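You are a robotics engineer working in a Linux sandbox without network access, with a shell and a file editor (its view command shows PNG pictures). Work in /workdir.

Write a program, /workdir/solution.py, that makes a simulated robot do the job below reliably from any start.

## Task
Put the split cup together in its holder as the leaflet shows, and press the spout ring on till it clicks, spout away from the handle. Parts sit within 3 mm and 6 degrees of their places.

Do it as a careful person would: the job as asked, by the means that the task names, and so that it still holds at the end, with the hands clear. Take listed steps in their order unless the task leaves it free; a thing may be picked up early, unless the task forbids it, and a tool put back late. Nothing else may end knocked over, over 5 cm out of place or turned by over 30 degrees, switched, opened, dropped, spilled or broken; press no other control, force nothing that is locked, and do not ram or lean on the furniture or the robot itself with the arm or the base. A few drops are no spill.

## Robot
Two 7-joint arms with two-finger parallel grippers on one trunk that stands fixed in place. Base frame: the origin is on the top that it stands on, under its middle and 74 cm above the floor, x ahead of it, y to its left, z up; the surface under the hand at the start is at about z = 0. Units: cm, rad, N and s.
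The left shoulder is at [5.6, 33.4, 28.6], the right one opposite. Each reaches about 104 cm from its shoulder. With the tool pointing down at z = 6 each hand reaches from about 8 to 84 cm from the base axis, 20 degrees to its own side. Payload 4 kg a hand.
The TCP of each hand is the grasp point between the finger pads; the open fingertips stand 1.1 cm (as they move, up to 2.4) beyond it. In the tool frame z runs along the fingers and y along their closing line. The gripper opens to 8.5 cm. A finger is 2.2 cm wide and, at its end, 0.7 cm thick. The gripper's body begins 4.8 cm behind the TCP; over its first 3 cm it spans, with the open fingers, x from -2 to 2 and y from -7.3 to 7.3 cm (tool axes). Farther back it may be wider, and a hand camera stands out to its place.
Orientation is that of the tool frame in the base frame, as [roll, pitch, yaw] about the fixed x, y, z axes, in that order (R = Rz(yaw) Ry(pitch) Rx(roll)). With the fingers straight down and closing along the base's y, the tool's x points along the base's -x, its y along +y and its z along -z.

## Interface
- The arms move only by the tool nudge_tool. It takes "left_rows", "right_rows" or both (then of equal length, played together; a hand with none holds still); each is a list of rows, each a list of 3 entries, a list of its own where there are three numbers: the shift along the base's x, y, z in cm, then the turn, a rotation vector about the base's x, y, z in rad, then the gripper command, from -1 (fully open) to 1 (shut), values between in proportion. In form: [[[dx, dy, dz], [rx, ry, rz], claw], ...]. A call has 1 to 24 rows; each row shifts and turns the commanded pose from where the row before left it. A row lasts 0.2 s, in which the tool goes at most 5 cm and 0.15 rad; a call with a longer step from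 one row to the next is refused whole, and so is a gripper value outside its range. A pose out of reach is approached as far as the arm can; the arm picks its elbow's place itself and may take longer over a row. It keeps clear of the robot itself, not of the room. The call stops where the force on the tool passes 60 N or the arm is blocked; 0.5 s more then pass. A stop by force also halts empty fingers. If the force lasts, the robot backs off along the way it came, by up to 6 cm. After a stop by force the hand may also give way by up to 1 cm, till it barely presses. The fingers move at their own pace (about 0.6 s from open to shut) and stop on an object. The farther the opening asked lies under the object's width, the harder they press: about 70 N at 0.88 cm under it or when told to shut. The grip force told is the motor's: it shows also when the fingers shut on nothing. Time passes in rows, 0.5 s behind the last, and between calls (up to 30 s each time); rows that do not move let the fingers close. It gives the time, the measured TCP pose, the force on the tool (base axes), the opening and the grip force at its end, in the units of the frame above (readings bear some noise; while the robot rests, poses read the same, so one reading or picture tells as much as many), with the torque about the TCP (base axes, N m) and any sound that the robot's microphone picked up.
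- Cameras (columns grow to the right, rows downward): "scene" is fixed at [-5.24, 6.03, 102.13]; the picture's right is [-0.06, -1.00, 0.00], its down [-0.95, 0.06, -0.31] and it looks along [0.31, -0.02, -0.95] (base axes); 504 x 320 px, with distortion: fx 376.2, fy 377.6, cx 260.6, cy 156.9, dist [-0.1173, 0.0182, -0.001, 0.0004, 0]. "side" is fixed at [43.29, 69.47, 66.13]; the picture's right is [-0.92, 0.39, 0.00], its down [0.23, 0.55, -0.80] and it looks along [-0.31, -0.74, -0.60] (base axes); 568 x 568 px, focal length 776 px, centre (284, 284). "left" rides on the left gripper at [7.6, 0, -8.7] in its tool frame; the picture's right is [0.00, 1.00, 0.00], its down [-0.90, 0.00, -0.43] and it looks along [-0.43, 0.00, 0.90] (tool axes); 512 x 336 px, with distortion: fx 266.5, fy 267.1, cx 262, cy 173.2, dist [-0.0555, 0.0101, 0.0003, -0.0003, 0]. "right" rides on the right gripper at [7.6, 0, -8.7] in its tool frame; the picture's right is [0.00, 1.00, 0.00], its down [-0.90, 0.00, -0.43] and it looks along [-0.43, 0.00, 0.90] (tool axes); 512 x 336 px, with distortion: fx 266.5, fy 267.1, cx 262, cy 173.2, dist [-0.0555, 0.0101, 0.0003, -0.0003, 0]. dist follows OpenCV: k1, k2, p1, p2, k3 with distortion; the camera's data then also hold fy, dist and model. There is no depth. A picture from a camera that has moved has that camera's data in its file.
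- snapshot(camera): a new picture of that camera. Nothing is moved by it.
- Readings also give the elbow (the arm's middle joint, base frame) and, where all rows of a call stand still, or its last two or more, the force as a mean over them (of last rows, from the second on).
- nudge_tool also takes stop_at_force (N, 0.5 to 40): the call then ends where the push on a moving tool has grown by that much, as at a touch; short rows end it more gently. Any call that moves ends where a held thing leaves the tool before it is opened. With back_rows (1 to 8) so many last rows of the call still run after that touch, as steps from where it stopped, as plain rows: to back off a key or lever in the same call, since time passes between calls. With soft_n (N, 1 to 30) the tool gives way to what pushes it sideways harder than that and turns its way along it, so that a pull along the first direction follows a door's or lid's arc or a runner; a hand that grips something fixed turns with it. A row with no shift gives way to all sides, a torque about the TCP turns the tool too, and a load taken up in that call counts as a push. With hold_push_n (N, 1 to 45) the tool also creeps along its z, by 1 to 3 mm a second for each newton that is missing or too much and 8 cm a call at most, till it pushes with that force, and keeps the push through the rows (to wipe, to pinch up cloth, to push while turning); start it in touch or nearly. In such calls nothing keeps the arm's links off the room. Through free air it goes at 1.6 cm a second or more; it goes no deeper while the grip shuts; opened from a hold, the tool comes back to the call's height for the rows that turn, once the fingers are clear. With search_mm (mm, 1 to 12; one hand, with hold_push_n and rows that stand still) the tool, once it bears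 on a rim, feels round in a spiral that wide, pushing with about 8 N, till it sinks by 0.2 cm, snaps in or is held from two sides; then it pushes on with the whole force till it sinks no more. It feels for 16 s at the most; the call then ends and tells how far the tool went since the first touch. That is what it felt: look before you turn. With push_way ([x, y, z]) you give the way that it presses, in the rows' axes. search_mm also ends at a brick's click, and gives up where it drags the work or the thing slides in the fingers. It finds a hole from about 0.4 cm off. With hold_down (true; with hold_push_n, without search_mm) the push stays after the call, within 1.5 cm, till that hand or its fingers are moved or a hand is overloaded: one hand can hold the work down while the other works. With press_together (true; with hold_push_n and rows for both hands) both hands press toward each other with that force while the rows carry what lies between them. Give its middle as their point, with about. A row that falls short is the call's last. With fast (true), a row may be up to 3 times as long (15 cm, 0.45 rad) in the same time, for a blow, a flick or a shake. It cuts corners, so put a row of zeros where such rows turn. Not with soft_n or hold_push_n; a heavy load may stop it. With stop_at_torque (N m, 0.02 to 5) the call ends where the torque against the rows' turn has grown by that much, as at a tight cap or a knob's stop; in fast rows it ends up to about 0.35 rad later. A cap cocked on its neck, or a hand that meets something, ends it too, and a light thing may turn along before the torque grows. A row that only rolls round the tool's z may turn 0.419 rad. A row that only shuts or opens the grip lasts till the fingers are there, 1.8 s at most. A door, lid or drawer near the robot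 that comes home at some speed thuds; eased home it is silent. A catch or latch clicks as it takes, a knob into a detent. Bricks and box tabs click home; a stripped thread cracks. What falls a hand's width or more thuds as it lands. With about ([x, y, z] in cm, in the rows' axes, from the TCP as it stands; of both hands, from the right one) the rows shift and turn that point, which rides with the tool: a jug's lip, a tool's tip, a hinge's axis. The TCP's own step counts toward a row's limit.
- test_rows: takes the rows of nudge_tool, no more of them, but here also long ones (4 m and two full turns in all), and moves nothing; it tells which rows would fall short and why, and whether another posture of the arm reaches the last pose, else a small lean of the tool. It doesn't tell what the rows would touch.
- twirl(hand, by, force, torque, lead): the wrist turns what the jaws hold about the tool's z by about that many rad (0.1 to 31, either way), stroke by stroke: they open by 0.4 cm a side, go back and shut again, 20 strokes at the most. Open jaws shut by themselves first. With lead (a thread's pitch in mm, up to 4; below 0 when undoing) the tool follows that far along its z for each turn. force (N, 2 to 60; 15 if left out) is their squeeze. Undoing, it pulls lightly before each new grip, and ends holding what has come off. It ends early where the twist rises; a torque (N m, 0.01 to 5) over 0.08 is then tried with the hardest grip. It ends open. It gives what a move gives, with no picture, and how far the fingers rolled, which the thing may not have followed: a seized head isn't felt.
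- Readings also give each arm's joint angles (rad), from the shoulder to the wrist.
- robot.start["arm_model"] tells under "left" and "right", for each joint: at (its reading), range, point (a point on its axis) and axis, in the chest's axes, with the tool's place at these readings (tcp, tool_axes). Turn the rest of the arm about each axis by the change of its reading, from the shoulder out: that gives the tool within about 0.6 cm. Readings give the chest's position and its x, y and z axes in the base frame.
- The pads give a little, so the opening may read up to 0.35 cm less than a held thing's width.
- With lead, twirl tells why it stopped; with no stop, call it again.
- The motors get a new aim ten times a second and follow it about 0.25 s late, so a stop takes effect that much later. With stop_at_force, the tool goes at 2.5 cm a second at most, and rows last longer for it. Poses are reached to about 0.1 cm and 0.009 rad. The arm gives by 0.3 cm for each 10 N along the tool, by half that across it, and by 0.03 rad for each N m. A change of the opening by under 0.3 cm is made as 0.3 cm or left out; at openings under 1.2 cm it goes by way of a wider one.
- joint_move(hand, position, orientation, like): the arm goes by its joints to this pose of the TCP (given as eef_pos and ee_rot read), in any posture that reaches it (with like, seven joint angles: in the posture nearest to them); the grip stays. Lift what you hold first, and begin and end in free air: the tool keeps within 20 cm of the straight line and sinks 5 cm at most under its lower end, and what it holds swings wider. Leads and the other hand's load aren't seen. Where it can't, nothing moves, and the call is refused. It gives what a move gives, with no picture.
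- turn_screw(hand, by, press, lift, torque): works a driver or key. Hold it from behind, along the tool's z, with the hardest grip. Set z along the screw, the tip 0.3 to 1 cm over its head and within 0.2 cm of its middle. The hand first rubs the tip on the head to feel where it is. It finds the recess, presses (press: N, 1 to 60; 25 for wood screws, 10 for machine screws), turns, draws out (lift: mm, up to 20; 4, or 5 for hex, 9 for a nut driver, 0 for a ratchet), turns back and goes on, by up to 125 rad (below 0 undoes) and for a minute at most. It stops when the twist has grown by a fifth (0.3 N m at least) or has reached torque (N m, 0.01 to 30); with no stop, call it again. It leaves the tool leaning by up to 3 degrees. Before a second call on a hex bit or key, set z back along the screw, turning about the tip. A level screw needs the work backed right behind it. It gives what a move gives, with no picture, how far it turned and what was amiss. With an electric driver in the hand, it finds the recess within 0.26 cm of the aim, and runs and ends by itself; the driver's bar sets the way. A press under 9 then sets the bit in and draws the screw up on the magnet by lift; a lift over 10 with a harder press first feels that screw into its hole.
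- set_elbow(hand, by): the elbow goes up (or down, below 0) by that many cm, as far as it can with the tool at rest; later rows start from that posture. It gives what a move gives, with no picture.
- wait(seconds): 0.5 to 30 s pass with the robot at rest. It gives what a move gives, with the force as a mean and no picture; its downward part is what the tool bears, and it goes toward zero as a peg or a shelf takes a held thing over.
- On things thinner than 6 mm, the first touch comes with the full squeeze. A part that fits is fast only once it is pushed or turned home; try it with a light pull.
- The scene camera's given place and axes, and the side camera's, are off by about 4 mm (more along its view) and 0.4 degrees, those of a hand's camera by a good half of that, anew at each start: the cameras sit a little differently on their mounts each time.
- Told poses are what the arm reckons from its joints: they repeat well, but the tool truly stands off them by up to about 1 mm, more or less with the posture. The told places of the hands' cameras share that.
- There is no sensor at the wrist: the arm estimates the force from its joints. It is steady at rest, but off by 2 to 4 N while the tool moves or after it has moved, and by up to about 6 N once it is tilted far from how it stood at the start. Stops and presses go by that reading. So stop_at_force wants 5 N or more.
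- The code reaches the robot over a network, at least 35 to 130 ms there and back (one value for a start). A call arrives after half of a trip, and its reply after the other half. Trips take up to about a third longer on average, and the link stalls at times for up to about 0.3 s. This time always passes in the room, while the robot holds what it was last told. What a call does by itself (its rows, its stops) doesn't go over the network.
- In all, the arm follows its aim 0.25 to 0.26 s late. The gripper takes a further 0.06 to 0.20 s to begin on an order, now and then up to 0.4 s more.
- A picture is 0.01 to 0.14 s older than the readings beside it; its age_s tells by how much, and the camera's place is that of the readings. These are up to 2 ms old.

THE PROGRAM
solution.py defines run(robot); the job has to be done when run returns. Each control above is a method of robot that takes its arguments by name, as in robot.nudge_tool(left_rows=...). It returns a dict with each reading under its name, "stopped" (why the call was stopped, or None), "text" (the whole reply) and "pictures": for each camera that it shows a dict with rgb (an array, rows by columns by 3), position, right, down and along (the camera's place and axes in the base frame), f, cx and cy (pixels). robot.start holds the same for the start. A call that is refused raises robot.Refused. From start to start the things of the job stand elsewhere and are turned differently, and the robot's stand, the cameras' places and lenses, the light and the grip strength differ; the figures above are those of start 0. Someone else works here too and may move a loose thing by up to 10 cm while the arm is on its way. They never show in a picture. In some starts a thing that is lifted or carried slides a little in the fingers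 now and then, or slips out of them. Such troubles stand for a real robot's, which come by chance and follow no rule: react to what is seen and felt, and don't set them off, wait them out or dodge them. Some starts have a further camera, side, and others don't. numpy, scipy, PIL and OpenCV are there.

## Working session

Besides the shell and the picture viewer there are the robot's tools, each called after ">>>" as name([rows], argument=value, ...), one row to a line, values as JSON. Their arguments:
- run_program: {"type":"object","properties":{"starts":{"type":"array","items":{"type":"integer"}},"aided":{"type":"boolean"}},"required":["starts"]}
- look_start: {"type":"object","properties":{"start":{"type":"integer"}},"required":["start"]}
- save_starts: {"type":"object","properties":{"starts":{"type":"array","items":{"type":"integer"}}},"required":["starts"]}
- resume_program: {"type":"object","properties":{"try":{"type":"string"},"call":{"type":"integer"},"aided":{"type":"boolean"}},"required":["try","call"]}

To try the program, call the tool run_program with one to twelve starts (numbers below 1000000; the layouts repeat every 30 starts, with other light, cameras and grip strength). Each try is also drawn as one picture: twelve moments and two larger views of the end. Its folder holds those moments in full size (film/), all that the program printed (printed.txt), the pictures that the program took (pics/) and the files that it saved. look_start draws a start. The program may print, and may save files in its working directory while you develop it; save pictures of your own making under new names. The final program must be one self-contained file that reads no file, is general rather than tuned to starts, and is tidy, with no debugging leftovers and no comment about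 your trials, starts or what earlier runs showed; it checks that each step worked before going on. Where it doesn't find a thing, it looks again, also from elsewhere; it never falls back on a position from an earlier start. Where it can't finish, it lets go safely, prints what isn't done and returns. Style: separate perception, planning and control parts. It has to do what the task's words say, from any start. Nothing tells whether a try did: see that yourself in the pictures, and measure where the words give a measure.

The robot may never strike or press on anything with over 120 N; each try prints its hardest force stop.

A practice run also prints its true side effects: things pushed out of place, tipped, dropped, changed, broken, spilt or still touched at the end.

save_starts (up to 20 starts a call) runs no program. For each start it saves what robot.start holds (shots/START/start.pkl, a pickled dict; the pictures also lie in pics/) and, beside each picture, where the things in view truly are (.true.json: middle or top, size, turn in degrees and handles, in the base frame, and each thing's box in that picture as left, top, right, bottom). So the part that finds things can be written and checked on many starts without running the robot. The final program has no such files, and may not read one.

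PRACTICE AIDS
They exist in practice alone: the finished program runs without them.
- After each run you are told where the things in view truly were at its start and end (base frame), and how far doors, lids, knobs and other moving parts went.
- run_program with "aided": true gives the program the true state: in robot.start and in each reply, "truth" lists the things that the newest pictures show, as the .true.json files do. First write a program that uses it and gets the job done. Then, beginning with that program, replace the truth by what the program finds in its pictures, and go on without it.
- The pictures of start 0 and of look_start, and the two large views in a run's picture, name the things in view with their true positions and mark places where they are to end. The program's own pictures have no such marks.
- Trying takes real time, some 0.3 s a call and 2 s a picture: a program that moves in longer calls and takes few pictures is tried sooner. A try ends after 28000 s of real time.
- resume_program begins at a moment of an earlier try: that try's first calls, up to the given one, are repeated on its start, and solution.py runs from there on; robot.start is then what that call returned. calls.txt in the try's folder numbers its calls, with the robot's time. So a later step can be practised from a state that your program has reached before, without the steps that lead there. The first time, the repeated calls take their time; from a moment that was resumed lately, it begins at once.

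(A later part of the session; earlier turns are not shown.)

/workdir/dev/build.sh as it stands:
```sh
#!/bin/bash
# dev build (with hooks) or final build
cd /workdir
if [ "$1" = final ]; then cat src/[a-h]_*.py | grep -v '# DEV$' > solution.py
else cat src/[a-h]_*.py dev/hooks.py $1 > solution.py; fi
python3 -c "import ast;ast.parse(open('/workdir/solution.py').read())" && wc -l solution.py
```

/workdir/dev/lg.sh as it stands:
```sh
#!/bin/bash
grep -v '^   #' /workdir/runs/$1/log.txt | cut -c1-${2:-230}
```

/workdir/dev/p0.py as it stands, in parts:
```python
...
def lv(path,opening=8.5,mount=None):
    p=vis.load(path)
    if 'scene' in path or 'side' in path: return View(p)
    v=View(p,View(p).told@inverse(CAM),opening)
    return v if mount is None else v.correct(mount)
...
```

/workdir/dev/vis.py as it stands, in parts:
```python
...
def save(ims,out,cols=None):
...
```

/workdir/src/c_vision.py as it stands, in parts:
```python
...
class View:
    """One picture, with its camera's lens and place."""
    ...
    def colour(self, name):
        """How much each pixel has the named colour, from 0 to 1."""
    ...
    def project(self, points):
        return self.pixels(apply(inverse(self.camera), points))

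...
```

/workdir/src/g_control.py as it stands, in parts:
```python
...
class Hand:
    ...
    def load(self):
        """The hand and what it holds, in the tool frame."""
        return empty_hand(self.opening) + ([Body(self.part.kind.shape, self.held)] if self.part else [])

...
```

>>> run_program(starts=[140,143,146,149,152,155,158,161,164,167], aided=true)

```text
start 140: the program ran to its end; ended at 810 s after 483 calls; force stops 0; side effects: none; picture: runs/028_start140/film.png
truly, at the start (base frame, cm): medium divider middle [26.3, 24.0, 5.4], turned -173.0 degrees; narrow divider middle [19.9, 23.2, 5.4], turned -173.0 degrees; wide divider middle [29.4, 24.4, 5.4], turned -173.0 degrees; medium divider middle [32.6, 24.8, 5.4], turned -173.0 degrees; narrow divider middle [23.1, 23.6, 5.4], turned -173.0 degrees; cup handle middle [13.1, 10.9, 2.4], turned -58.0 degrees; spout ring middle [32.3, -5.7, 1.2], turned -96.0 degrees; cup leaflet middle [55.6, 15.2, 13.3], turned -90.0 degrees; split cup middle [25.0, 9.4, 4.6], turned -180.0 degrees; divider rack middle [26.3, 24.0, 1.3], turned -83.0 degrees
truly, at the end (base frame, cm): medium divider middle [23.5, 10.0, 5.8], turned 180.0 degrees; narrow divider middle [22.0, 9.9, 5.8], turned 180.0 degrees; wide divider middle [25.0, 10.0, 5.8], turned 0.0 degrees; medium divider middle [26.5, 10.0, 5.8], turned 180.0 degrees; narrow divider middle [28.0, 9.9, 5.8], turned 179.0 degrees; cup handle middle [24.9, 2.7, 5.2], turned 180.0 degrees; spout ring middle [25.0, 10.8, 9.0], turned -180.0 degrees; divider rack middle [26.3, 24.0, 1.3], turned -83.0 degrees; cup leaflet middle [55.6, 15.2, 13.3], turned -90.0 degrees
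Trouble: DROPPED.
Trouble: the right hand did not arrive: stopped in row 10 (right hand): the arm was blocked (upper arm on something outside); the commanded pose is now the measured one.
Trouble: DROPPED.
Trouble: DROPPED.
The cup is assembled.

start 143: the program ran to its end; ended at 809 s after 491 calls; force stops 1, the hardest at 64 N; side effects: none; picture: runs/028_start143/film.png
truly, at the start (base frame, cm): medium divider middle [29.6, 23.4, 5.4], turned -180.0 degrees; narrow divider middle [23.2, 23.3, 5.4], turned -180.0 degrees; wide divider middle [32.8, 23.4, 5.4], turned -180.0 degrees; medium divider middle [36.0, 23.4, 5.4], turned -180.0 degrees; narrow divider middle [26.4, 23.4, 5.4], turned -180.0 degrees; cup handle middle [8.4, -16.0, 2.4], turned -72.0 degrees; spout ring middle [29.5, -21.0, 1.2], turned -149.0 degrees; cup leaflet middle [51.7, -0.1, 13.3], turned -95.0 degrees; split cup middle [25.0, 4.4, 4.6], turned -180.0 degrees; divider rack middle [29.6, 23.4, 1.3], turned -90.0 degrees
truly, at the end (base frame, cm): medium divider middle [26.5, 5.1, 5.8], turned 179.0 degrees; narrow divider middle [28.0, 5.1, 5.8], turned 180.0 degrees; wide divider middle [25.1, 5.1, 5.8], turned 179.0 degrees; medium divider middle [23.5, 5.1, 5.8], turned 179.0 degrees; narrow divider middle [22.0, 5.1, 5.8], turned -1.0 degrees; cup handle middle [25.0, -2.3, 5.2], turned 179.0 degrees; spout ring middle [25.0, 5.8, 9.0], turned 180.0 degrees; divider rack middle [29.7, 23.4, 1.3], turned -90.0 degrees
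Trouble: DROPPED.
Trouble: DROPPED.
Trouble: the right hand did not arrive: stopped in row 10 (right hand): the arm was blocked (upper arm on something outside); the commanded pose is now the measured one.
Trouble: the left hand did not arrive: stopped in row 24 (left hand): the force on the tool passed its limit at 64 N (the readings are from after the stop) (hand on the other arm); the commanded pose is now the measured one.
The cup is assembled.

start 146: the program ran to its end; ended at 1271 s after 700 calls; force stops 0; side effects: none; picture: runs/028_start146/film.png
truly, at the start (base frame, cm): medium divider middle [9.2, 14.7, 5.4], turned 172.0 degrees; narrow divider middle [2.9, 15.5, 5.4], turned 172.0 degrees; wide divider middle [12.4, 14.2, 5.4], turned 172.0 degrees; medium divider middle [15.6, 13.8, 5.4], turned 172.0 degrees; narrow divider middle [6.0, 15.1, 5.4], turned 172.0 degrees; cup handle middle [22.7, -12.9, 2.4], turned 88.0 degrees; spout ring middle [27.8, -29.2, 1.2], turned -73.0 degrees; cup leaflet middle [41.0, 6.7, 13.3], turned -79.0 degrees; split cup middle [15.0, -0.6, 4.6], turned -180.0 degrees
truly, at the end (base frame, cm): medium divider middle [13.5, 0.0, 5.8], turned 0.0 degrees; narrow divider middle [12.0, 0.1, 5.8], turned 0.0 degrees; wide divider middle [15.1, 0.0, 5.8], turned -180.0 degrees; medium divider middle [16.5, 0.0, 5.8], turned 0.0 degrees; narrow divider middle [18.1, 0.0, 5.8], turned 0.0 degrees; cup handle middle [15.0, -7.3, 5.2], turned -180.0 degrees; spout ring middle [15.0, 0.8, 9.0], turned 180.0 degrees
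Trouble: DROPPED.
Trouble: DROPPED.
Trouble: DROPPED.
Trouble: DROPPED.
Trouble: the spout ring is not where it was.
The cup is assembled.

start 149: the program ran to its end; ended at 742 s after 430 calls; force stops 0; side effects: none; picture: runs/028_start149/film.png
truly, at the start (base frame, cm): medium divider middle [28.2, 18.3, 5.4], turned -158.0 degrees; narrow divider middle [22.3, 15.9, 5.4], turned -158.0 degrees; wide divider middle [31.2, 19.4, 5.4], turned -158.0 degrees; medium divider middle [34.2, 20.6, 5.4], turned -158.0 degrees; narrow divider middle [25.2, 17.1, 5.4], turned -158.0 degrees; cup handle middle [23.0, -31.5, 2.4], turned -90.0 degrees; spout ring middle [41.8, -20.7, 1.2], turned -178.0 degrees; split cup middle [35.0, -5.6, 4.6], turned -180.0 degrees; cup leaflet middle [65.5, -1.1, 13.3], turned -91.0 degrees; divider rack middle [28.2, 18.3, 1.3], turned -68.0 degrees
truly, at the end (base frame, cm): medium divider middle [36.5, -5.0, 5.8], turned -180.0 degrees; narrow divider middle [38.0, -5.0, 5.8], turned -180.0 degrees; wide divider middle [35.0, -5.0, 5.8], turned 0.0 degrees; medium divider middle [33.6, -4.9, 5.8], turned -180.0 degrees; narrow divider middle [32.0, -4.9, 5.8], turned 180.0 degrees; cup handle middle [35.0, -12.2, 5.2], turned -180.0 degrees; spout ring middle [35.0, -4.1, 9.0], turned -180.0 degrees; divider rack middle [28.2, 18.2, 1.3], turned -68.0 degrees
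Trouble: DROPPED.
Trouble: DROPPED.
The cup is assembled.

start 152: the program ran to its end; ended at 1359 s after 735 calls; force stops 0; side effects: none; picture: runs/028_start152/film.png
truly, at the start (base frame, cm): medium divider middle [14.1, 20.1, 5.4], turned -175.0 degrees; narrow divider middle [7.7, 19.5, 5.4], turned -175.0 degrees; wide divider middle [17.2, 20.4, 5.4], turned -175.0 degrees; medium divider middle [20.4, 20.7, 5.4], turned -175.0 degrees; narrow divider middle [10.9, 19.8, 5.4], turned -175.0 degrees; cup handle middle [8.1, 2.0, 2.4], turned 177.0 degrees; spout ring middle [27.3, -11.9, 1.2], turned 39.0 degrees; cup leaflet middle [48.0, 5.0, 13.3], turned -89.0 degrees; split cup middle [20.0, 4.4, 4.6], turned -180.0 degrees; divider rack middle [14.1, 20.1, 1.3], turned -85.0 degrees
truly, at the end (base frame, cm): medium divider middle [18.5, 5.0, 5.8], turned 0.0 degrees; narrow divider middle [17.0, 5.0, 5.8], turned 180.0 degrees; wide divider middle [20.0, 5.0, 5.8], turned 0.0 degrees; medium divider middle [21.5, 5.0, 5.8], turned 0.0 degrees; narrow divider middle [23.0, 4.9, 5.8], turned 0.0 degrees; cup handle middle [19.9, -2.3, 5.2], turned 0.0 degrees; spout ring middle [20.0, 5.8, 9.0], turned 180.0 degrees
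Trouble: DROPPED.
Trouble: DROPPED.
Trouble: DROPPED.
Trouble: DROPPED.
The cup is assembled.

start 155: the program ran to its end; ended at 1010 s after 574 calls; force stops 0; side effects: none; picture: runs/028_start155/film.png
truly, at the start (base frame, cm): medium divider middle [25.9, 23.2, 5.4], turned -179.0 degrees; narrow divider middle [19.5, 23.1, 5.4], turned -179.0 degrees; wide divider middle [29.1, 23.2, 5.4], turned -179.0 degrees; medium divider middle [32.3, 23.2, 5.4], turned -179.0 degrees; narrow divider middle [22.7, 23.1, 5.4], turned -179.0 degrees; cup handle middle [39.8, -5.8, 2.4], turned -153.0 degrees; spout ring middle [11.1, -18.6, 1.2], turned -6.0 degrees; cup leaflet middle [54.4, 7.5, 13.3], turned -90.0 degrees; split cup middle [30.0, -0.6, 4.6], turned -180.0 degrees; divider rack middle [25.9, 23.2, 1.3], turned -89.0 degrees
truly, at the end (base frame, cm): medium divider middle [28.5, 0.1, 5.8], turned 0.0 degrees; narrow divider middle [33.0, 0.0, 5.8], turned -180.0 degrees; wide divider middle [30.0, 0.1, 5.8], turned 0.0 degrees; medium divider middle [31.5, 0.0, 5.8], turned -180.0 degrees; narrow divider middle [27.0, 0.0, 5.8], turned 0.0 degrees; cup handle middle [30.1, -7.2, 5.2], turned 0.0 degrees; spout ring middle [30.0, 0.9, 9.0], turned 180.0 degrees; divider rack middle [25.9, 23.2, 1.3], turned -89.0 degrees
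Trouble: DROPPED.
Trouble: DROPPED.
Trouble: DROPPED.
Trouble: DROPPED.
The cup is assembled.

start 158: the program ran to its end; ended at 1089 s after 633 calls; force stops 0; side effects: none; picture: runs/028_start158/film.png
truly, at the start (base frame, cm): medium divider middle [22.6, 20.2, 5.4], turned 166.0 degrees; narrow divider middle [16.4, 21.7, 5.4], turned 166.0 degrees; wide divider middle [25.7, 19.5, 5.4], turned 166.0 degrees; medium divider middle [28.8, 18.7, 5.4], turned 166.0 degrees; narrow divider middle [19.5, 21.0, 5.4], turned 166.0 degrees; cup handle middle [28.1, -18.0, 2.4], turned -76.0 degrees; spout ring middle [7.3, -16.7, 1.2], turned 66.0 degrees; cup leaflet middle [53.9, 1.8, 13.3], turned -85.0 degrees; split cup middle [25.0, -0.6, 4.6], turned -180.0 degrees; divider rack middle [22.6, 20.2, 1.3], turned -104.0 degrees
truly, at the end (base frame, cm): medium divider middle [23.5, 0.0, 5.8], turned -1.0 degrees; narrow divider middle [22.0, 0.0, 5.8], turned 179.0 degrees; wide divider middle [25.0, 0.0, 5.8], turned 180.0 degrees; medium divider middle [26.5, 0.0, 5.8], turned 179.0 degrees; narrow divider middle [28.0, 0.0, 5.8], turned -1.0 degrees; cup handle middle [24.9, -7.3, 5.2], turned 179.0 degrees; spout ring middle [25.0, 0.8, 9.0], turned 180.0 degrees; divider rack middle [22.6, 20.2, 1.3], turned -104.0 degrees
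Trouble: DROPPED.
Trouble: the yellow divider is not where it was.
Trouble: DROPPED.
Trouble: DROPPED.
The cup is assembled.

start 161: the program ran to its end; ended at 987 s after 569 calls; force stops 0; side effects: none; picture: runs/028_start161/film.png
truly, at the start (base frame, cm): medium divider middle [26.8, 29.2, 5.4], turned 151.0 degrees; narrow divider middle [21.2, 32.2, 5.4], turned 151.0 degrees; wide divider middle [29.6, 27.6, 5.4], turned 151.0 degrees; medium divider middle [32.4, 26.1, 5.4], turned 151.0 degrees; narrow divider middle [24.0, 30.7, 5.4], turned 151.0 degrees; cup handle middle [4.8, -10.5, 2.4], turned -36.0 degrees; spout ring middle [28.2, -13.1, 1.2], turned -26.0 degrees; cup leaflet middle [49.6, 5.8, 13.3], turned -91.0 degrees; split cup middle [20.0, 4.4, 4.6], turned -180.0 degrees; divider rack middle [26.8, 29.2, 1.3], turned -119.0 degrees
truly, at the end (base frame, cm): medium divider middle [18.5, 4.9, 5.8], turned -1.0 degrees; narrow divider middle [17.0, 5.0, 5.8], turned 179.0 degrees; wide divider middle [20.0, 4.9, 5.8], turned -1.0 degrees; medium divider middle [21.5, 4.9, 5.8], turned 180.0 degrees; narrow divider middle [23.0, 4.8, 5.8], turned -1.0 degrees; cup handle middle [19.9, -2.4, 5.2], turned 179.0 degrees; spout ring middle [20.0, 5.7, 9.0], turned -180.0 degrees; divider rack middle [26.8, 29.2, 1.3], turned -119.0 degrees
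Trouble: DROPPED.
Trouble: DROPPED.
Trouble: the blue divider is not where it was.
Trouble: the handle is not seen in the fingers.
The cup is assembled.

start 164: the program ran to its end; ended at 1292 s after 862 calls; force stops 0; side effects: none; picture: runs/028_start164/film.png
truly, at the start (base frame, cm): medium divider middle [28.3, 12.3, 5.4], turned 151.0 degrees; narrow divider middle [22.7, 15.5, 5.4], turned 151.0 degrees; wide divider middle [31.1, 10.8, 5.4], turned 151.0 degrees; medium divider middle [33.9, 9.2, 5.4], turned 151.0 degrees; narrow divider middle [25.5, 13.9, 5.4], turned 151.0 degrees; cup handle middle [46.4, -14.2, 2.4], turned 34.0 degrees; spout ring middle [16.0, -12.0, 1.2], turned -179.0 degrees; split cup middle [35.0, -5.6, 4.6], turned -180.0 degrees; cup leaflet middle [64.7, -5.2, 13.3], turned -87.0 degrees; divider rack middle [28.3, 12.3, 1.3], turned -119.0 degrees
truly, at the end (base frame, cm): medium divider middle [36.4, -4.9, 5.8], turned -180.0 degrees; narrow divider middle [37.9, -5.0, 5.8], turned -180.0 degrees; wide divider middle [35.0, -4.9, 5.8], turned -180.0 degrees; medium divider middle [33.5, -4.9, 5.8], turned -180.0 degrees; narrow divider middle [31.9, -5.0, 5.8], turned 0.0 degrees; cup handle middle [49.8, -6.1, 2.2], turned -38.0 degrees; spout ring middle [16.0, -12.0, 1.2], turned -179.0 degrees
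Trouble: DROPPED.
Trouble: DROPPED.
Trouble: DROPPED.
Trouble: no hand can take the handle.
Trouble: the handle is not where it was.
Trouble: the handle is not where it was.
Trouble: no hand can take the handle.
Trouble: no hand can take the handle.
Trouble: no hand can take the handle.
Trouble: no hand can take the handle.
Stopped: 8 attempts failed.
Not in place: handle, spout ring.

start 167: the program ran to its end; ended at 764 s after 458 calls; force stops 0; side effects: none; picture: runs/028_start167/film.png
truly, at the start (base frame, cm): medium divider middle [23.9, 23.3, 5.4], turned -156.0 degrees; narrow divider middle [18.1, 20.6, 5.4], turned -156.0 degrees; wide divider middle [26.8, 24.6, 5.4], turned -156.0 degrees; medium divider middle [29.8, 25.9, 5.4], turned -156.0 degrees; narrow divider middle [21.0, 22.0, 5.4], turned -156.0 degrees; cup handle middle [27.6, -21.9, 2.4], turned 117.0 degrees; spout ring middle [34.0, -35.8, 1.2], turned -81.0 degrees; cup leaflet middle [55.0, -4.2, 13.3], turned -90.0 degrees; split cup middle [25.0, -5.6, 4.6], turned -180.0 degrees; divider rack middle [23.9, 23.3, 1.3], turned -66.0 degrees
truly, at the end (base frame, cm): medium divider middle [23.5, -5.0, 5.8], turned 0.0 degrees; narrow divider middle [28.0, -4.9, 5.8], turned -180.0 degrees; wide divider middle [25.0, -5.0, 5.8], turned 0.0 degrees; medium divider middle [26.5, -5.0, 5.8], turned -180.0 degrees; narrow divider middle [22.0, -5.0, 5.8], turned -179.0 degrees; cup handle middle [25.1, -12.2, 5.2], turned -180.0 degrees; spout ring middle [25.0, -4.1, 9.0], turned -180.0 degrees; divider rack middle [23.9, 23.3, 1.3], turned -66.0 degrees
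Trouble: DROPPED.
Trouble: DROPPED.
Trouble: DROPPED.
The cup is assembled.
```

```bash
cd /workdir; for s in 140 143; do echo == $s; grep -v " test " runs/028_start$s/log.txt | grep -B9 -A8 "^TROUBLE the .* did not arrive" | grep -v "^AIM\|^SCENE" | cut -c1-330; done
```

```text
== 140
   #135 snapshot {'camera': 'right'} pic 25
   #137 t266.5 right n17 d[-0.12 13.88  0.  ] g-1.00  -> [53.89, -10.98, 21.99] [3.138, 0.002, 1.059] F[-0.9, -1.3, 1.0] T[0.23, -0.14, 0.06] w8.53 q[0.0, 0.7, -0.7, 1.3, 0.5, 1.3, 0.3] e[33, -33, 61] 
   #138 snapshot {'camera': 'right'} pic 26
LOOKS 3 of 3
FALLEN yellow divider [188, -149, -147, 106, 23, 96, 189, -152]
FOUND yellow divider 0.74 [ 49.86 -13.43   0.06  68.28 -69.93  68.28] flat
PLAN right 4.58 yellow divider [ 49.86 -13.43   0.06  68.28 -69.93  68.28] grip 2.4 4.2 1.2 tilt 0.8 0.77 to [25.  10.   5.7]
   #141 t271.2 right n1 d[0. 0. 0.] g0.01  -> [53.89, -10.98, 21.99] [3.138, 0.002, 1.056] F[-0.9, -1.4, 1.1] T[0.24, -0.15, 0.06] w4.25 q[0.0, 0.7, -0.7, 1.3, 0.5, 1.3, 0.3] e[33, -33, 61] 
   #143 t274.6 right n13 d[ -4.48 -19.63 -12.17] g0.01  -> [49.78, -28.83, 22.12] [3.133, -0.719, 1.517] F[1.2, -1.4, 0.1] T[0.07, 0.3, 0.06] w4.21 q[-1.1, 0.9, -1.3, 1.7, 0.2, 1.0, 1.4] e[21, -62, 54] ['the right upper arm leant on something, up to 138 N', 'hardest press of base, trunk or arm so far: 97 N', 'stopped in row 10 (
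TROUBLE the right hand did not arrive: stopped in row 10 (right hand): the arm was blocked (upper arm on something outside); the commanded pose is now the measured one
   #144 t277.8 right n13 d[ 0.  0. 10.] g0.01  -> [49.75, -28.89, 32.12] [3.131, -0.717, 1.517] F[0.2, -0.2, 0.1] T[0.02, 0.19, -0.11] w4.25 q[-1.1, 0.8, -1.4, 1.5, 0.1, 1.2, 1.3] e[19, -60, 58] ['hardest press of base, trunk or arm so far: 97 N']
   #146 t281.6 right n16 d[-14.78   0.     5.88] g0.01  -> [34.92, -28.77, 38.04] [3.141, -0.004, 0.002] F[0.5, 0.4, 0.5] T[0.1, 0.03, 0.13] w4.21 q[-2.0, 0.1, -2.1, 1.7, 0.0, 1.5, -0.1] e[4, -34, 71] ['hardest press of base, trunk or arm so far: 97 N']
   #147 t288.1 right JOINTMOVE -> [35.02, -41.98, 37.96] [3.138, -0.002, -0.002] q[-1.8, 0.0, -1.5, 1.6, 0.0, 1.5, 0.3] e[5, -33, 71] ['hardest press of base, trunk or arm so far: 97 N', 'stops so far: 1']
   #148 t289.3 right n1 d[0. 0. 0.] g-1.00  -> [35.02, -41.97, 37.95] [3.138, 0.0, -0.002] F[-0.9, 1.2, -0.5] T[-0.29, -0.15, -0.04] w8.53 q[-1.8, 0.0, -1.5, 1.6, 0.0, 1.5, 0.3] e[5, -33, 71] ['hardest press of base, trunk or arm so far: 97 N']
   #150 t292.8 right n14 d[-9.02  9.98  0.04] g-1.00  -> [26.07, -31.96, 38.0] [-3.133, 0.002, -1.571] F[0.5, -0.4, 0.4] T[0.04, 0.0, 0.13] w8.53 q[-1.8, -0.7, -0.7, 1.8, -0.5, 1.9, -0.5] e[12, -5, 60] ['hardest press of base, trunk or arm so far: 97 N']
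   #151 snapshot {'camera': 'right'} pic 27
   #153 t296.1 right n13 d[12. 24.  0.] g-1.00  -> [37.99, -7.94, 38.04] [3.138, -0.195, 0.006] F[-1.1, -1.4, 0.4] T[0.36, -0.27, 0.19] w8.53 q[-1.4, -0.7, -1.2, 1.5, -0.7, 1.6, 0.1] e[2, -6, 60] ['hardest press of base, trunk or arm so far: 97 N']
   #154 snapshot {'camera': 'right'} pic 28
== 143
   #251 snapshot {'camera': 'right'} pic 54
FOLLOW blue divider [0.95] [ 26.48  30.22   7.87  -1.06 168.56  63.03] was [  26.47   30.26    7.84    0.79 -168.56  -63.04]
   #252 t412.1 right n4 d[ 0.    1.05 -3.3 ] g0.48 {'stop_at_force': 12} -> [26.39, 30.28, 8.85] [3.138, -0.318, 1.576] F[2.0, -0.6, -1.0] T[0.14, 0.13, 0.09] w2.24 q[0.9, 1.0, -0.7, 1.3, 0.7, 0.8, -0.1] e[29, -7, 52] 
   #253 t412.9 right n1 d[ 0.07 -0.02  0.03] g0.48  -> [26.5, 30.25, 8.88] [3.14, -0.316, 1.576] F[1.8, -0.6, -1.2] T[0.0, 0.18, 0.17] w2.24 q[0.8, 1.0, -0.7, 1.3, 0.7, 0.8, -0.1] e[30, -7, 52] 
   #254 t414.1 right n1 d[0. 0. 0.] g1.00  -> [26.43, 30.25, 8.93] [3.14, -0.318, 1.576] F[1.9, -0.8, -1.3] T[0.07, 0.25, 0.16] w0.29 q[0.8, 1.0, -0.7, 1.3, 0.7, 0.8, -0.1] e[29, -7, 52] 
GRIP [ 0.01 -0.04 -0.04  0.06  0.13  0.39] 0.29 [ 1.9 -0.8 -1.3]
   #255 t417.4 right n13 d[ 0.  0. 10.] g1.00  -> [26.48, 30.28, 18.97] [3.14, -0.318, 1.576] F[0.8, 0.1, -2.1] T[-0.02, 0.12, -0.12] w0.29 q[0.8, 0.9, -0.8, 1.2, 0.6, 1.0, -0.0] e[28, -10, 56] 
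   #257 t422.9 right n24 d[  6.66 -63.36   4.  ] g1.00  -> [32.99, -33.15, 22.97] [-2.452, -0.056, 0.602] F[1.1, 1.8, -0.3] T[-0.33, 0.18, 0.18] w0.29 q[-1.2, 0.7, -1.2, 1.8, 0.1, 1.4, 0.5] e[16, -59, 60] 
   #258 t426.6 right n10 d[  1.51 -14.4  -12.16] g1.00  -> [34.55, -47.44, 14.68] [-2.29, -0.002, 0.395] F[1.7, -0.2, -0.2] T[0.03, 0.13, 0.3] w0.29 q[-1.3, 1.0, -0.9, 1.6, 0.2, 1.5, 0.7] e[16, -68, 50] ['the right upper arm leant on something, up to 115 N', 'hardest press of base, trunk or arm so far: 114 N', 'stopped in row 10
TROUBLE the right hand did not arrive: stopped in row 10 (right hand): the arm was blocked (upper arm on something outside); the commanded pose is now the measured one
   #259 t429.8 right n13 d[ 0.  0. 10.] g1.00  -> [34.51, -47.47, 24.71] [-2.292, -0.002, 0.393] F[2.0, 0.8, -2.1] T[-0.02, 0.16, 0.22] w0.29 q[-1.3, 0.9, -1.0, 1.5, 0.1, 1.7, 0.7] e[14, -64, 56] ['hardest press of base, trunk or arm so far: 114 N']
   #262 t434.1 right n6 d[  0.17  -0.09 -13.92] g1.00  -> [34.68, -47.46, 11.72] [-2.286, 0.0, 0.396] F[1.5, 0.9, -1.2] T[-0.04, 0.04, 0.26] w0.29 q[-1.2, 1.1, -0.9, 1.6, 0.2, 1.5, 0.7] e[17, -68, 50] ['the right upper arm leant on something, up to 111 N', 'hardest press of base, trunk or arm so far: 114 N', 'stopped in row 6 (r
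   #263 t435.6 right n1 d[0. 0. 0.] g-1.00  -> [34.68, -47.47, 11.73] [-2.288, 0.0, 0.396] F[1.7, 1.2, -1.4] T[-0.01, 0.09, 0.28] w8.48 q[-1.2, 1.1, -0.9, 1.6, 0.2, 1.5, 0.7] e[17, -68, 50] ['hardest press of base, trunk or arm so far: 114 N']
   #265 t441.1 right n24 d[-7.23 12.88 26.28] g-1.00  -> [27.49, -34.52, 38.0] [-2.996, -0.004, -1.248] F[1.4, -1.0, -1.2] T[0.21, 0.04, -0.02] w8.48 q[-1.9, -0.7, -0.6, 1.9, -0.6, 1.8, 0.0] e[14, -7, 60] ['hardest press of base, trunk or arm so far: 114 N']
   #266 t442.3 right n3 d[-1.45  2.58  0.  ] g-1.00  -> [26.02, -31.99, 38.03] [3.14, 0.0, -1.569] F[1.2, -0.5, -1.6] T[0.13, 0.09, -0.05] w8.48 q[-1.8, -0.7, -0.7, 1.8, -0.5, 1.9, -0.4] e[13, -5, 59] ['hardest press of base, trunk or arm so far: 114 N']
   #267 snapshot {'camera': 'right'} pic 55
   #269 t445.8 right n13 d[12. 24.  0.] g-1.00  -> [38.05, -7.9, 38.01] [3.135, -0.198, 0.0] F[-0.5, -0.2, -0.9] T[0.07, -0.12, 0.03] w8.48 q[-1.4, -0.7, -1.3, 1.5, -0.7, 1.6, 0.1] e[2, -6, 61] ['hardest press of base, trunk or arm so far: 114 N']
   #270 snapshot {'camera': 'right'} pic 56
--
LOOKS 3 of 3
FALLEN blue divider [284, 275, -149, 132, -168, -37, 11, -26]
FOUND blue divider 0.82 [ 32.02 -52.38   0.1  -65.37  71.71  65.36] flat
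   #295 t496.9 right n15 d[-1.52  0.   16.  ] g-1.00  -> [34.96, -40.06, 38.04] [3.14, 0.003, 0.003] F[2.2, -0.6, -0.4] T[0.09, 0.37, 0.06] w8.48 q[-0.8, -0.0, -0.5, 1.6, -0.0, 1.5, 0.3] e[5, -32, 71] ['hardest press of base, trunk or arm so far: 114 N']
   #296 t499.2 right JOINTMOVE -> [35.01, -41.97, 38.04] [3.142, 0.003, -0.002] q[-0.4, -0.0, -0.1, 1.6, 0.0, 1.5, 0.3] e[5, -33, 71] ['hardest press of base, trunk or arm so far: 114 N', 'stops so far: 2']
PLAN left 4.55 blue divider [ 32.02 -52.38   0.1  -65.37  71.71  65.36] grip 2.4 4.2 1.2 tilt 0.8 0.77 to [22.   5.   5.7]
   #299 t501.2 left n1 d[0. 0. 0.] g0.01  -> [35.01, 41.98, 37.97] [3.138, -0.002, 0.0] F[0.8, 0.0, 1.4] T[0.22, 0.22, 0.11] w4.22 q[-0.5, -0.0, -0.2, 1.6, -0.0, 1.5, 0.3] e[5, 33, 71] ['hardest press of base, trunk or arm so far: 114 N']
   #301 t506.9 left n24 d[ -1.4  -77.2  -14.05] g0.01  -> [33.94, -36.45, 32.24] [-3.063, -0.892, -1.716] F[0.3, -0.4, 7.1] T[0.79, 0.2, 0.13] w4.22 q[0.5, 0.8, -1.0, 1.3, 0.4, 0.5, 0.4] e[32, 18, 58] ['hardest press of base, trunk or arm so far: 114 N', 'stopped in row 24 (left hand): the force on the tool passed its limit at 6
TROUBLE the left hand did not arrive: stopped in row 24 (left hand): the force on the tool passed its limit at 64 N (the readings are from after the stop) (hand on the other arm); the commanded pose is now the measured one
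   #304 t512.7 right n19 d[ -0.29  -5.56 -27.28] g-1.00  -> [34.43, -47.94, 8.16] [-2.37, 0.007, 0.412] F[2.8, 0.1, -1.0] T[0.02, 0.35, 0.33] w8.48 q[-0.8, 0.9, -0.1, 1.6, -0.2, 1.4, 1.3] e[28, -56, 56] ['hardest press of base, trunk or arm so far: 114 N']
   #305 t513.9 right n3 d[ 0.29  0.41 -0.4 ] g-1.00 {'stop_at_force': 8} -> [34.77, -47.47, 7.81] [-2.3, 0.005, 0.394] F[1.0, -0.3, -0.8] T[0.2, 0.07, 0.09] w8.48 q[-0.8, 0.9, -0.1, 1.6, -0.3, 1.4, 1.3] e[29, -57, 54] ['hardest press of base, trunk or arm so far: 114 N']
   #306 t519.3 right n24 d[ 0.   0.  -2.4] g-1.00 {'stop_at_force': 6} -> [34.76, -47.5, 5.39] [-2.3, 0.005, 0.394] F[2.7, -0.2, -0.6] T[-0.02, 0.3, 0.39] w8.48 q[-0.8, 1.0, -0.1, 1.6, -0.3, 1.4, 1.3] e[30, -58, 52] ['hardest press of base, trunk or arm so far: 114 N']
   #307 t520.1 right n1 d[ 0.   0.  -0.1] g-1.00 {'stop_at_force': 6} -> [34.74, -47.52, 5.29] [-2.3, 0.005, 0.394] F[2.5, -0.2, -0.3] T[0.02, 0.25, 0.43] w8.48 q[-0.8, 1.0, -0.1, 1.6, -0.3, 1.4, 1.3] e[30, -58, 52] ['hardest press of base, trunk or arm so far: 114 N']
   #308 t521.4 right n4 d[ 1.75 -4.16  3.96] g-1.00  -> [35.42, -49.03, 7.38] [-2.292, 0.005, 0.401] F[1.3, -0.3, -1.8] T[0.02, 0.08, 0.09] w8.48 q[-0.8, 1.0, -0.1, 1.5, -0.3, 1.5, 1.3] e[30, -58, 53] ['the right forearm leant on something, up to 39 N', 'hardest press of base, trunk or arm so far: 114 N', 'stopped in row 4 (righ
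   #310 t525.9 left n18 d[ 1.06 51.15  5.76] g0.01  -> [35.04, 14.95, 37.61] [3.136, 0.007, -0.003] F[-0.3, 0.0, -0.4] T[0.12, 0.01, -0.13] w4.22 q[0.3, 0.1, -0.3, 1.6, 0.0, 1.5, -0.6] e[9, 33, 71] ['hardest press of base, trunk or arm so far: 114 N']
   #311 t529.3 left JOINTMOVE -> [34.92, 41.99, 38.04] [3.14, -0.003, 0.0] q[-0.2, -0.0, 0.1, 1.7, 0.0, 1.5, 0.3] e[5, 33, 71] ['hardest press of base, trunk or arm so far: 114 N', 'stops so far: 4, the hardest at 64 N']
   #315 t531.4 right n24 d[-8.9  16.08 30.29] g-1.00  -> [35.43, -48.92, 20.54] [-2.302, 0.005, 0.401] F[1.7, 0.2, -0.6] T[-0.05, 0.13, 0.12] w8.48 q[-0.8, 0.7, -0.1, 1.5, -0.3, 1.7, 1.2] e[25, -54, 60] ['the right forearm leant on something, up to 39 N', 'hardest press of base, trunk or arm so far: 114 N', 'stopped in row 6 (ri
```

```bash
cd /workdir; dev/lg.sh 028_start164 | awk '/PLAN.*handle/{f=1} f' | grep -v "^SPOUT\|^LOOKS\|^SCENE\|^FALLEN" | cut -c1-220 | head -60; cat dev/elb.py
```

```text
PLAN right 0.0 handle [ 46.54 -14.26   0.05   0.01  -0.04  32.98] grip 1.45 4.0 0.0 tilt 0.0 0.0 to [ 35.  -12.3   5.2]
FOLLOW handle [0.87] [ 46.38 -14.23   0.05   0.01  -0.04  34.37] was [ 46.54 -14.26   0.05   0.01  -0.04  32.98]
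FOLLOW handle [0.78] [ 46.42 -14.29   0.08   0.01  -0.04  35.09] was [ 46.38 -14.23   0.05   0.01  -0.04  34.37]
WILLDROP 12
GRIP [-0.   -0.04  0.04 -0.13  0.11 -0.02] 1.48 [ 0.2  1.2 -0.9]
TROUBLE DROPPED
TRACES handle [[-5.6, 12.8, 2.0], [-6.2, -24.7, 2.0]]
FOUND handle 0.24 [ -5.43   6.18   2.23 -81.8   20.78  18.22] askew
FOUND handle 0.77 [  -3.91  -29.67    3.72 -123.41   12.48   38.97] askew
TROUBLE no hand can take the handle
TRACES handle [[-5.6, 12.5, 2.0], [-6.4, -23.9, 2.0]]
FOUND handle 0.25 [ -5.43   3.52   2.31 -85.9   19.44  18.07] askew
FOUND handle 0.5 [ -3.63 -19.82   4.83  -6.11  33.25  -6.35] askew
PLAN left 2.43 handle [ -3.63 -19.82   4.83  -6.11  33.25  -6.35] grip 1.45 4.0 0.0 tilt 0.66 0.2 to [ 35.  -12.3   5.2]
FOLLOW handle [0.13] [ -3.87 -19.85   4.86  -5.3   32.56  -8.19] was [ -3.63 -19.82   4.83  -6.11  33.25  -6.35]
TROUBLE the handle is not where it was
TRACES handle [[-5.5, 12.4, 2.0], [-5.9, -23.5, 2.0]]
FOUND handle 0.26 [  -5.22    8.28    2.79   22.91 -119.87  107.01] askew
FOUND handle 0.56 [ -5.83 -18.26   0.97  33.46  44.55 -18.52] askew
PLAN left 5.3 handle [ -5.83 -18.26   0.97  33.46  44.55 -18.52] grip 1.45 2.8 0.0 tilt 0.86 0.85 to [ 34.  -26.    2.4]
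FOLLOW handle [0.32] [ -6.15 -18.42   1.05  33.85  46.29 -21.67] was [ -5.83 -18.26   0.97  33.46  44.55 -18.52]
TROUBLE the handle is not where it was
TRACES handle [[-5.4, 11.9, 2.0], [-6.2, -23.7, 2.0]]
FOUND handle 0.25 [  -5.18    8.74    2.8    24.17 -119.68  106.39] askew
FOUND handle 0.91 [  -3.57  -29.47    4.15 -165.19  -10.05   57.55] askew
TROUBLE no hand can take the handle
TRACES handle [[-5.4, 12.1, 2.0], [-6.2, -24.4, 2.0]]
FOUND handle 0.22 [  -5.37    7.32    2.24   24.27 -108.66  116.89] askew
FOUND handle 0.43 [ -4.93 -22.03   2.14  97.35  30.66 -40.64] askew
TROUBLE no hand can take the handle
TRACES handle [[-5.5, 12.2, 2.0], [-6.3, -24.4, 2.0]]
FOUND handle 0.24 [  -5.26    7.91    2.64   22.79 -117.9   109.31] askew
FOUND handle 0.71 [ -6.61 -22.96   0.17  11.45  45.94 -12.61] askew
TROUBLE no hand can take the handle
TRACES handle [[-5.6, 12.6, 2.0], [-6.4, -24.0, 2.0]]
FOUND handle 0.25 [ -5.38   3.44   2.45 -85.87  19.3   18.12] askew
FOUND handle 0.41 [ -3.48 -26.9    2.77 126.21  12.45 -44.  ] askew
TROUBLE no hand can take the handle
STOPPED Traceback (most recent call last):
  File "solution.py", line 2041, in run
    job.assemble()
    ~~~~~~~~~~~~^^
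  File "solution.py", line 2025, in assemble
    self.persist(self.do_step, self.survey)
    ~~~~~~~~~~~~^^^^^^^^^^^^^^^^^^^^^^^^^^^
  File "solution.py", line 2019, in persist
    raise Trouble(f"{ATTEMPTS} attempts failed")
<run_path>.Trouble: 8 attempts failed

import re,sys,glob
lim=int(sys.argv[2]) if len(sys.argv)>2 else 52
for f in sorted(glob.glob(f'/workdir/runs/{sys.argv[1]}*/log.txt')):
    prev={}; run=f.split('/')[-2]
    for l in open(f):
        m=re.search(r'(left|right) .*-> \[([^\]]*)\] .* q\[([^\]]*)\] e\[([^\]]*)\]',l)
        if not m: continue
        s=m[1]; p=[round(float(x)) for x in m[2].split(',')]; q=[float(x) for x in m[3].split(',')]; e=[int(x) for x in m[4].split(',')]
        if e[1]<=-lim or e[1]>=lim+8: print(run,s,prev.get(s),'->',p,q[:3],e)
        prev[s]=(p,q[:3],e)
```

```bash
cd /workdir; ls runs/028_start164/pics | grep scene.png | tr '\n' ' '; python3 - <<'EOF'
from PIL import Image
import glob,re
fs=sorted(glob.glob('/workdir/runs/028_start164/pics/*.png'))
sc=[f for f in fs if 'scene' in f]
i=fs.index(sc[4]); sel=fs[i-4:i+1]+[fs[i+4]]
print(sel)
im=Image.new('RGB',(1536,672))
for k,f in enumerate(sel): im.paste(Image.open(f).convert('RGB'),(512*(k%3),336*(k//3)))
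im.save('/tmp/v.png')
EOF
```

```text
000_scene.png 013_scene.png 202_scene.png 337_scene.png 466_scene.png 547_scene.png 589_scene.png 629_scene.png 697_scene.png 776_scene.png 868_scene.png ['/workdir/runs/028_start164/pics/452_right.png', '/workdir/runs/028_start164/pics/455_right.png', '/workdir/runs/028_start164/pics/462_left.png', '/workdir/runs/028_start164/pics/465_left.png', '/workdir/runs/028_start164/pics/466_scene.png', '/workdir/runs/028_start164/pics/537_right.png']
```

View /tmp/v.png

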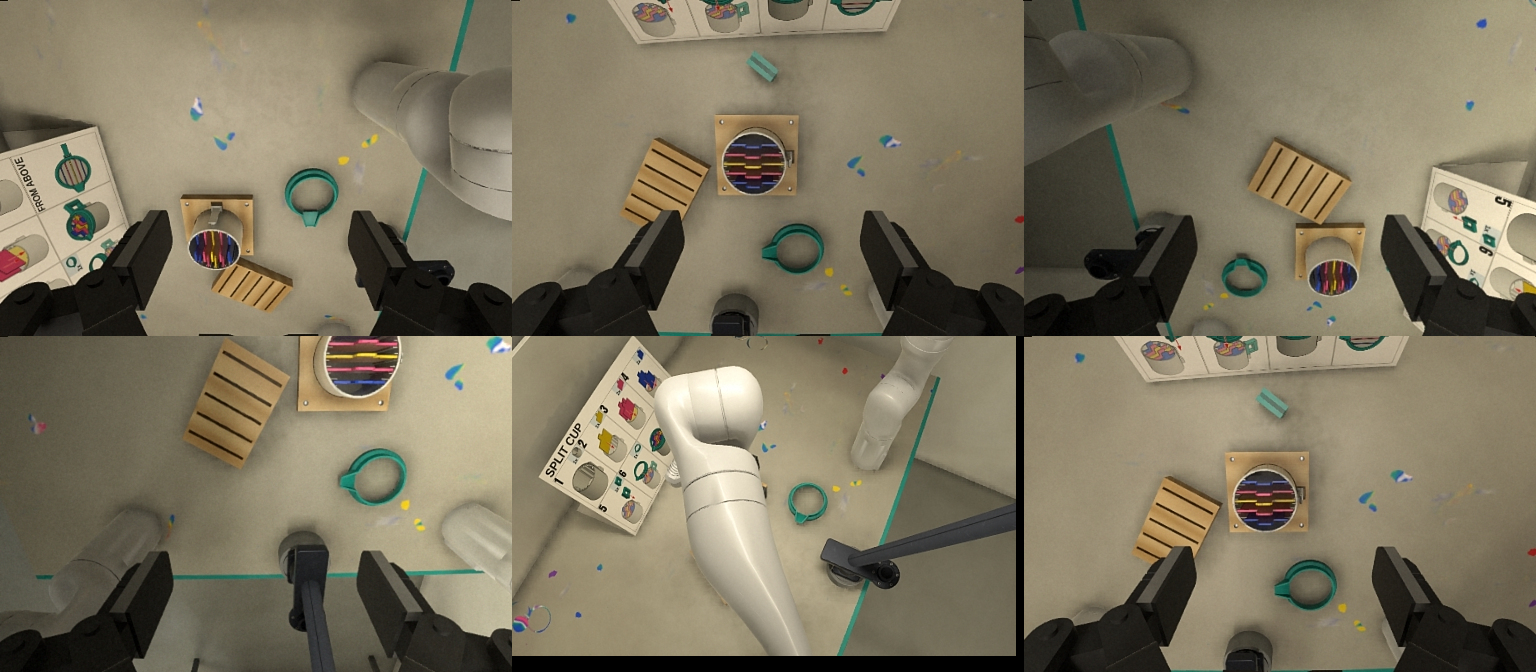

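```bash
cd /workdir; dev/build.sh >/dev/null; cat dev/p0.py | head -40; cd dev; python3 - <<'EOF'
from p0 import *
import json
from PIL import Image
def ld(f):
    d=json.load(open(f+'.json')); d['rgb']=np.array(Image.open(f+'.png').convert('RGB')); return d
v=View(ld('/workdir/runs/028_start164/pics/455_right'))
px=v.project(np.array([[49.8,-6.1,4.4]]))[0].round().astype(int); print(px)
sl=np.s_[px[1]-14:px[1]+15:2,px[0]-14:px[0]+15:2]
np.set_printoptions(linewidth=200)
print(v._hsv[sl][...,0].round().astype(int)); print((100*v._hsv[sl][...,1]).round().astype(int)); print((10*v.colour('teal')[sl]).round().astype(int))
EOF
```

```text
import sys, glob, time; sys.path.insert(0,'/workdir/dev')
for f in sorted(glob.glob('/workdir/src/[a-f]_*.py')): exec(compile(open(f).read(),f,'exec'))
import vis, truth_ as TR
def log(*a): print(*a)
def vec(T): return np.concatenate([T[:3, 3], np.degrees(Rotation.from_matrix(T[:3, :3]).as_rotvec())]).round(2)
np.set_printoptions(precision=3,suppress=True,linewidth=170)
CAM=pose(CAMERA_AT); CAM[:3,:3]=np.array([[0,1,0],[-np.cos(CAMERA_PITCH),0,-np.sin(CAMERA_PITCH)],[-np.sin(CAMERA_PITCH),0,np.cos(CAMERA_PITCH)]]).T
def lv(path,opening=8.5,mount=None):
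    p=vis.load(path)
    if 'scene' in path or 'side' in path: return View(p)
    v=View(p,View(p).told@inverse(CAM),opening)
    return v if mount is None else v.correct(mount)
def draw(fit,k=3,views=None,crop=True,gain=1):
    out={}
    for m,pl in zip(fit.matches,fit.places):
        v=m.view
        if id(v) not in out: out[id(v)]=[cv2.resize(np.clip(v.image*gain,0,255).astype(np.uint8),None,fx=k,fy=k,interpolation=cv2.INTER_CUBIC),[]]
        im=out[id(v)][0]; e=m.errors(*pl)
        for t,n,ee in zip(m.targets,m.normals,e):
            a=(t+0.5)*k-0.5; b=(t+n*ee+0.5)*k-0.5
            cv2.line(im,tuple(np.round(a).astype(int)),tuple(np.round(b).astype(int)),(0,255,0) if abs(ee)<0.5 else (255,255,0) if abs(ee)<1 else (255,0,0),1)
            out[id(v)][1].append(a)
    ims=[]
    for im,p in out.values():
        if crop and len(p):
            p=np.array(p); lo=np.maximum(p.min(0)-10*k,0).astype(int); hi=(p.max(0)+10*k).astype(int); im=im[lo[1]:hi[1],lo[0]:hi[0]]
        ims.append(im)
    return imsTraceback (most recent call last):
  File "<stdin>", line 1, in <module>
  File "/workdir/dev/p0.py", line 7, in <module>
    CAM=pose(CAMERA_AT); CAM[:3,:3]=np.array([[0,1,0],[-np.cos(CAMERA_PITCH),0,-np.sin(CAMERA_PITCH)],[-np.sin(CAMERA_PITCH),0,np.cos(CAMERA_PITCH)]]).T
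             ^^^^^^^^^
NameError: name 'CAMERA_AT' is not defined
```

```bash
cd /workdir/dev; sed -i 's/^CAM=pose(CAMERA_AT)/CAMERA_AT=np.array([7.6,0,-8.7]); CAMERA_PITCH=0.445\ndef yaw_of(f): return np.arctan2(f[1,0],f[0,0])\nCAM=pose(CAMERA_AT)/' p0.py; python3 - <<'EOF'
from p0 import *
v=lv('/workdir/runs/028_start164/pics/455_right.png')
px=v.project(np.array([[49.8,-6.1,4.4]]))[0].round().astype(int); print(px)
sl=np.s_[px[1]-14:px[1]+19:2,px[0]-16:px[0]+17:2]
print(v._hsv[sl][...,0].round().astype(int)); print((100*v._hsv[sl][...,1]).round().astype(int)); print((10*v.colour('teal')[sl]).round().astype(int))
EOF
```

```text
[250  66]
[[151 268 203 191 189 190 196 183 222 217 195 256 138 228 199 171  70]
 [223 190 199 189 188 187 189 192 186  74 210 239 176 215 210 197  88]
 [232 201 192 185 189 190 189 187 190 195 202 204 320 199 198  80 187]
 [200 189 186 189 189 190 189 188 190 186 170  88 338 172  35 223 177]
 [190 187 189 187 188 190 190 191 188 190 187 179  93 268  43 260 204]
 [186 187 186 187 188 192 193 190 190 191 189 189 186 195 358 260 253]
 [191 187 187 187 189 190 192 195 191 191 191 190 191 190 150 217 258]
 [219 199 184 188 189 190 192 191 193 193 192 189 190 191 189 192 263]
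 [268 244 174 183 190 188 189 191 190 193 193 190 188 189 191 191 189]
 [235 240 233 168 181 187 189 190 191 192 191 193 192 190 189 191 190]
 [256 224 262 233 189 173 189 189 188 190 190 194 192 191 192 190 184]
 [221 209 220 219 234 212 184 187 190 189 191 191 189 191 189 183 191]
 [210 236 227 222 239 220 203 179 187 190 191 190 191 191 185 166 187]
 [223 250 216 228 229 203 238 207 187 184 189 189 191 189 171 160  61]
 [228 221 231 225 221 190 192 247 219 177 182 190 191 174 180 113  63]
 [223 231 233 222 224 226 226 254 163 200 204 183 187 177  70  45  29]
 [248 222 216 214 214 220 228 228  53 246 228 105 183 197  30  30  66]]
[[ 1  0  4 20 34 27 11  2  2  2  0  1  0  2  2  1  1]
 [ 1  1  9 31 41 39 30 14  5  1  1  1  1  2  1  1  2]
 [ 0  3 15 35 39 41 41 32 19  6  1  1  1  1  0  1  0]
 [ 5 17 31 36 34 36 40 41 35 22  6  1  2  1  1  0  1]
 [15 36 41 38 31 29 33 39 40 36 25  8  1  0  1  0  1]
 [22 40 43 40 34 27 26 34 37 40 37 29 13  3  1  1  1]
 [ 8 26 38 42 40 35 29 28 33 36 38 38 31 16  2  1  1]
 [ 2  8 22 37 41 40 36 31 29 30 34 38 37 32 20  6  2]
 [ 2  1  4 19 34 39 40 36 32 26 27 33 36 38 33 23  6]
 [ 2  1  0  3 15 30 38 40 37 33 26 29 34 36 37 32 15]
 [ 3  2  3  2  3 12 28 37 40 37 33 30 31 34 34 30 11]
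 [ 2  3  3  2  1  3  9 25 35 39 38 35 31 29 30 20  2]
 [ 2  3  3  3  2  3  3  8 23 34 38 38 36 31 29 10  2]
 [ 1  1  3  3  2  2  2  1  7 16 29 35 36 32 16  3  3]
 [ 2  2  3  3  3  1  1  0  2  3 12 26 31 22  5  2  1]
 [ 2  2  3  3  3  3  2  1  1  1  3  8 11  4  1  3  1]
 [ 2  3  2  2  3  4  3  1  0  1  1  2  0  1  2  1  2]]
[[ 0  0  0  0  5  0  0  0  0  0  0  0  0  0  0  0  0]
 [ 0  0  0  3 10 10  3  0  0  0  0  0  0  0  0  0  0]
 [ 0  0  0  6 10  9 10  4  0  0  0  0  0  0  0  0  0]
 [ 0  0  3  7  6  8 10 10  7  0  0  0  0  0  0  0  0]
 [ 0  7 10  9  4  2  5  8 10  7  0  0  0  0  0  0  0]
 [ 0 10 10 10  6  0  0  5  8  9  8  2  0  0  0  0  0]
 [ 0  0  9 10 10  7  1  1  4  6  8  9  3  0  0  0  0]
 [ 0  0  0  8 10 10  6  3  1  2  4  9  8  4  0  0  0]
 [ 0  0  0  0  6 10 10  6  4  0  0  5  7  8  4  0  0]
 [ 0  0  0  0  0  3  9 10  7  4  0  1  5  7  8  4  0]
 [ 0  0  0  0  0  0  1  8 10  8  5  2  3  5  5  3  0]
 [ 0  0  0  0  0  0  0  0  7 10  8  6  4  2  3  0  0]
 [ 0  0  0  0  0  0  0  0  0  5  8  8  6  3  2  0  0]
 [ 0  0  0  0  0  0  0  0  0  0  2  7  7  4  0  0  0]
 [ 0  0  0  0  0  0  0  0  0  0  0  0  3  0  0  0  0]
 [ 0  0  0  0  0  0  0  0  0  0  0  0  0  0  0  0  0]
 [ 0  0  0  0  0  0  0  0  0  0  0  0  0  0  0  0  0]]
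```

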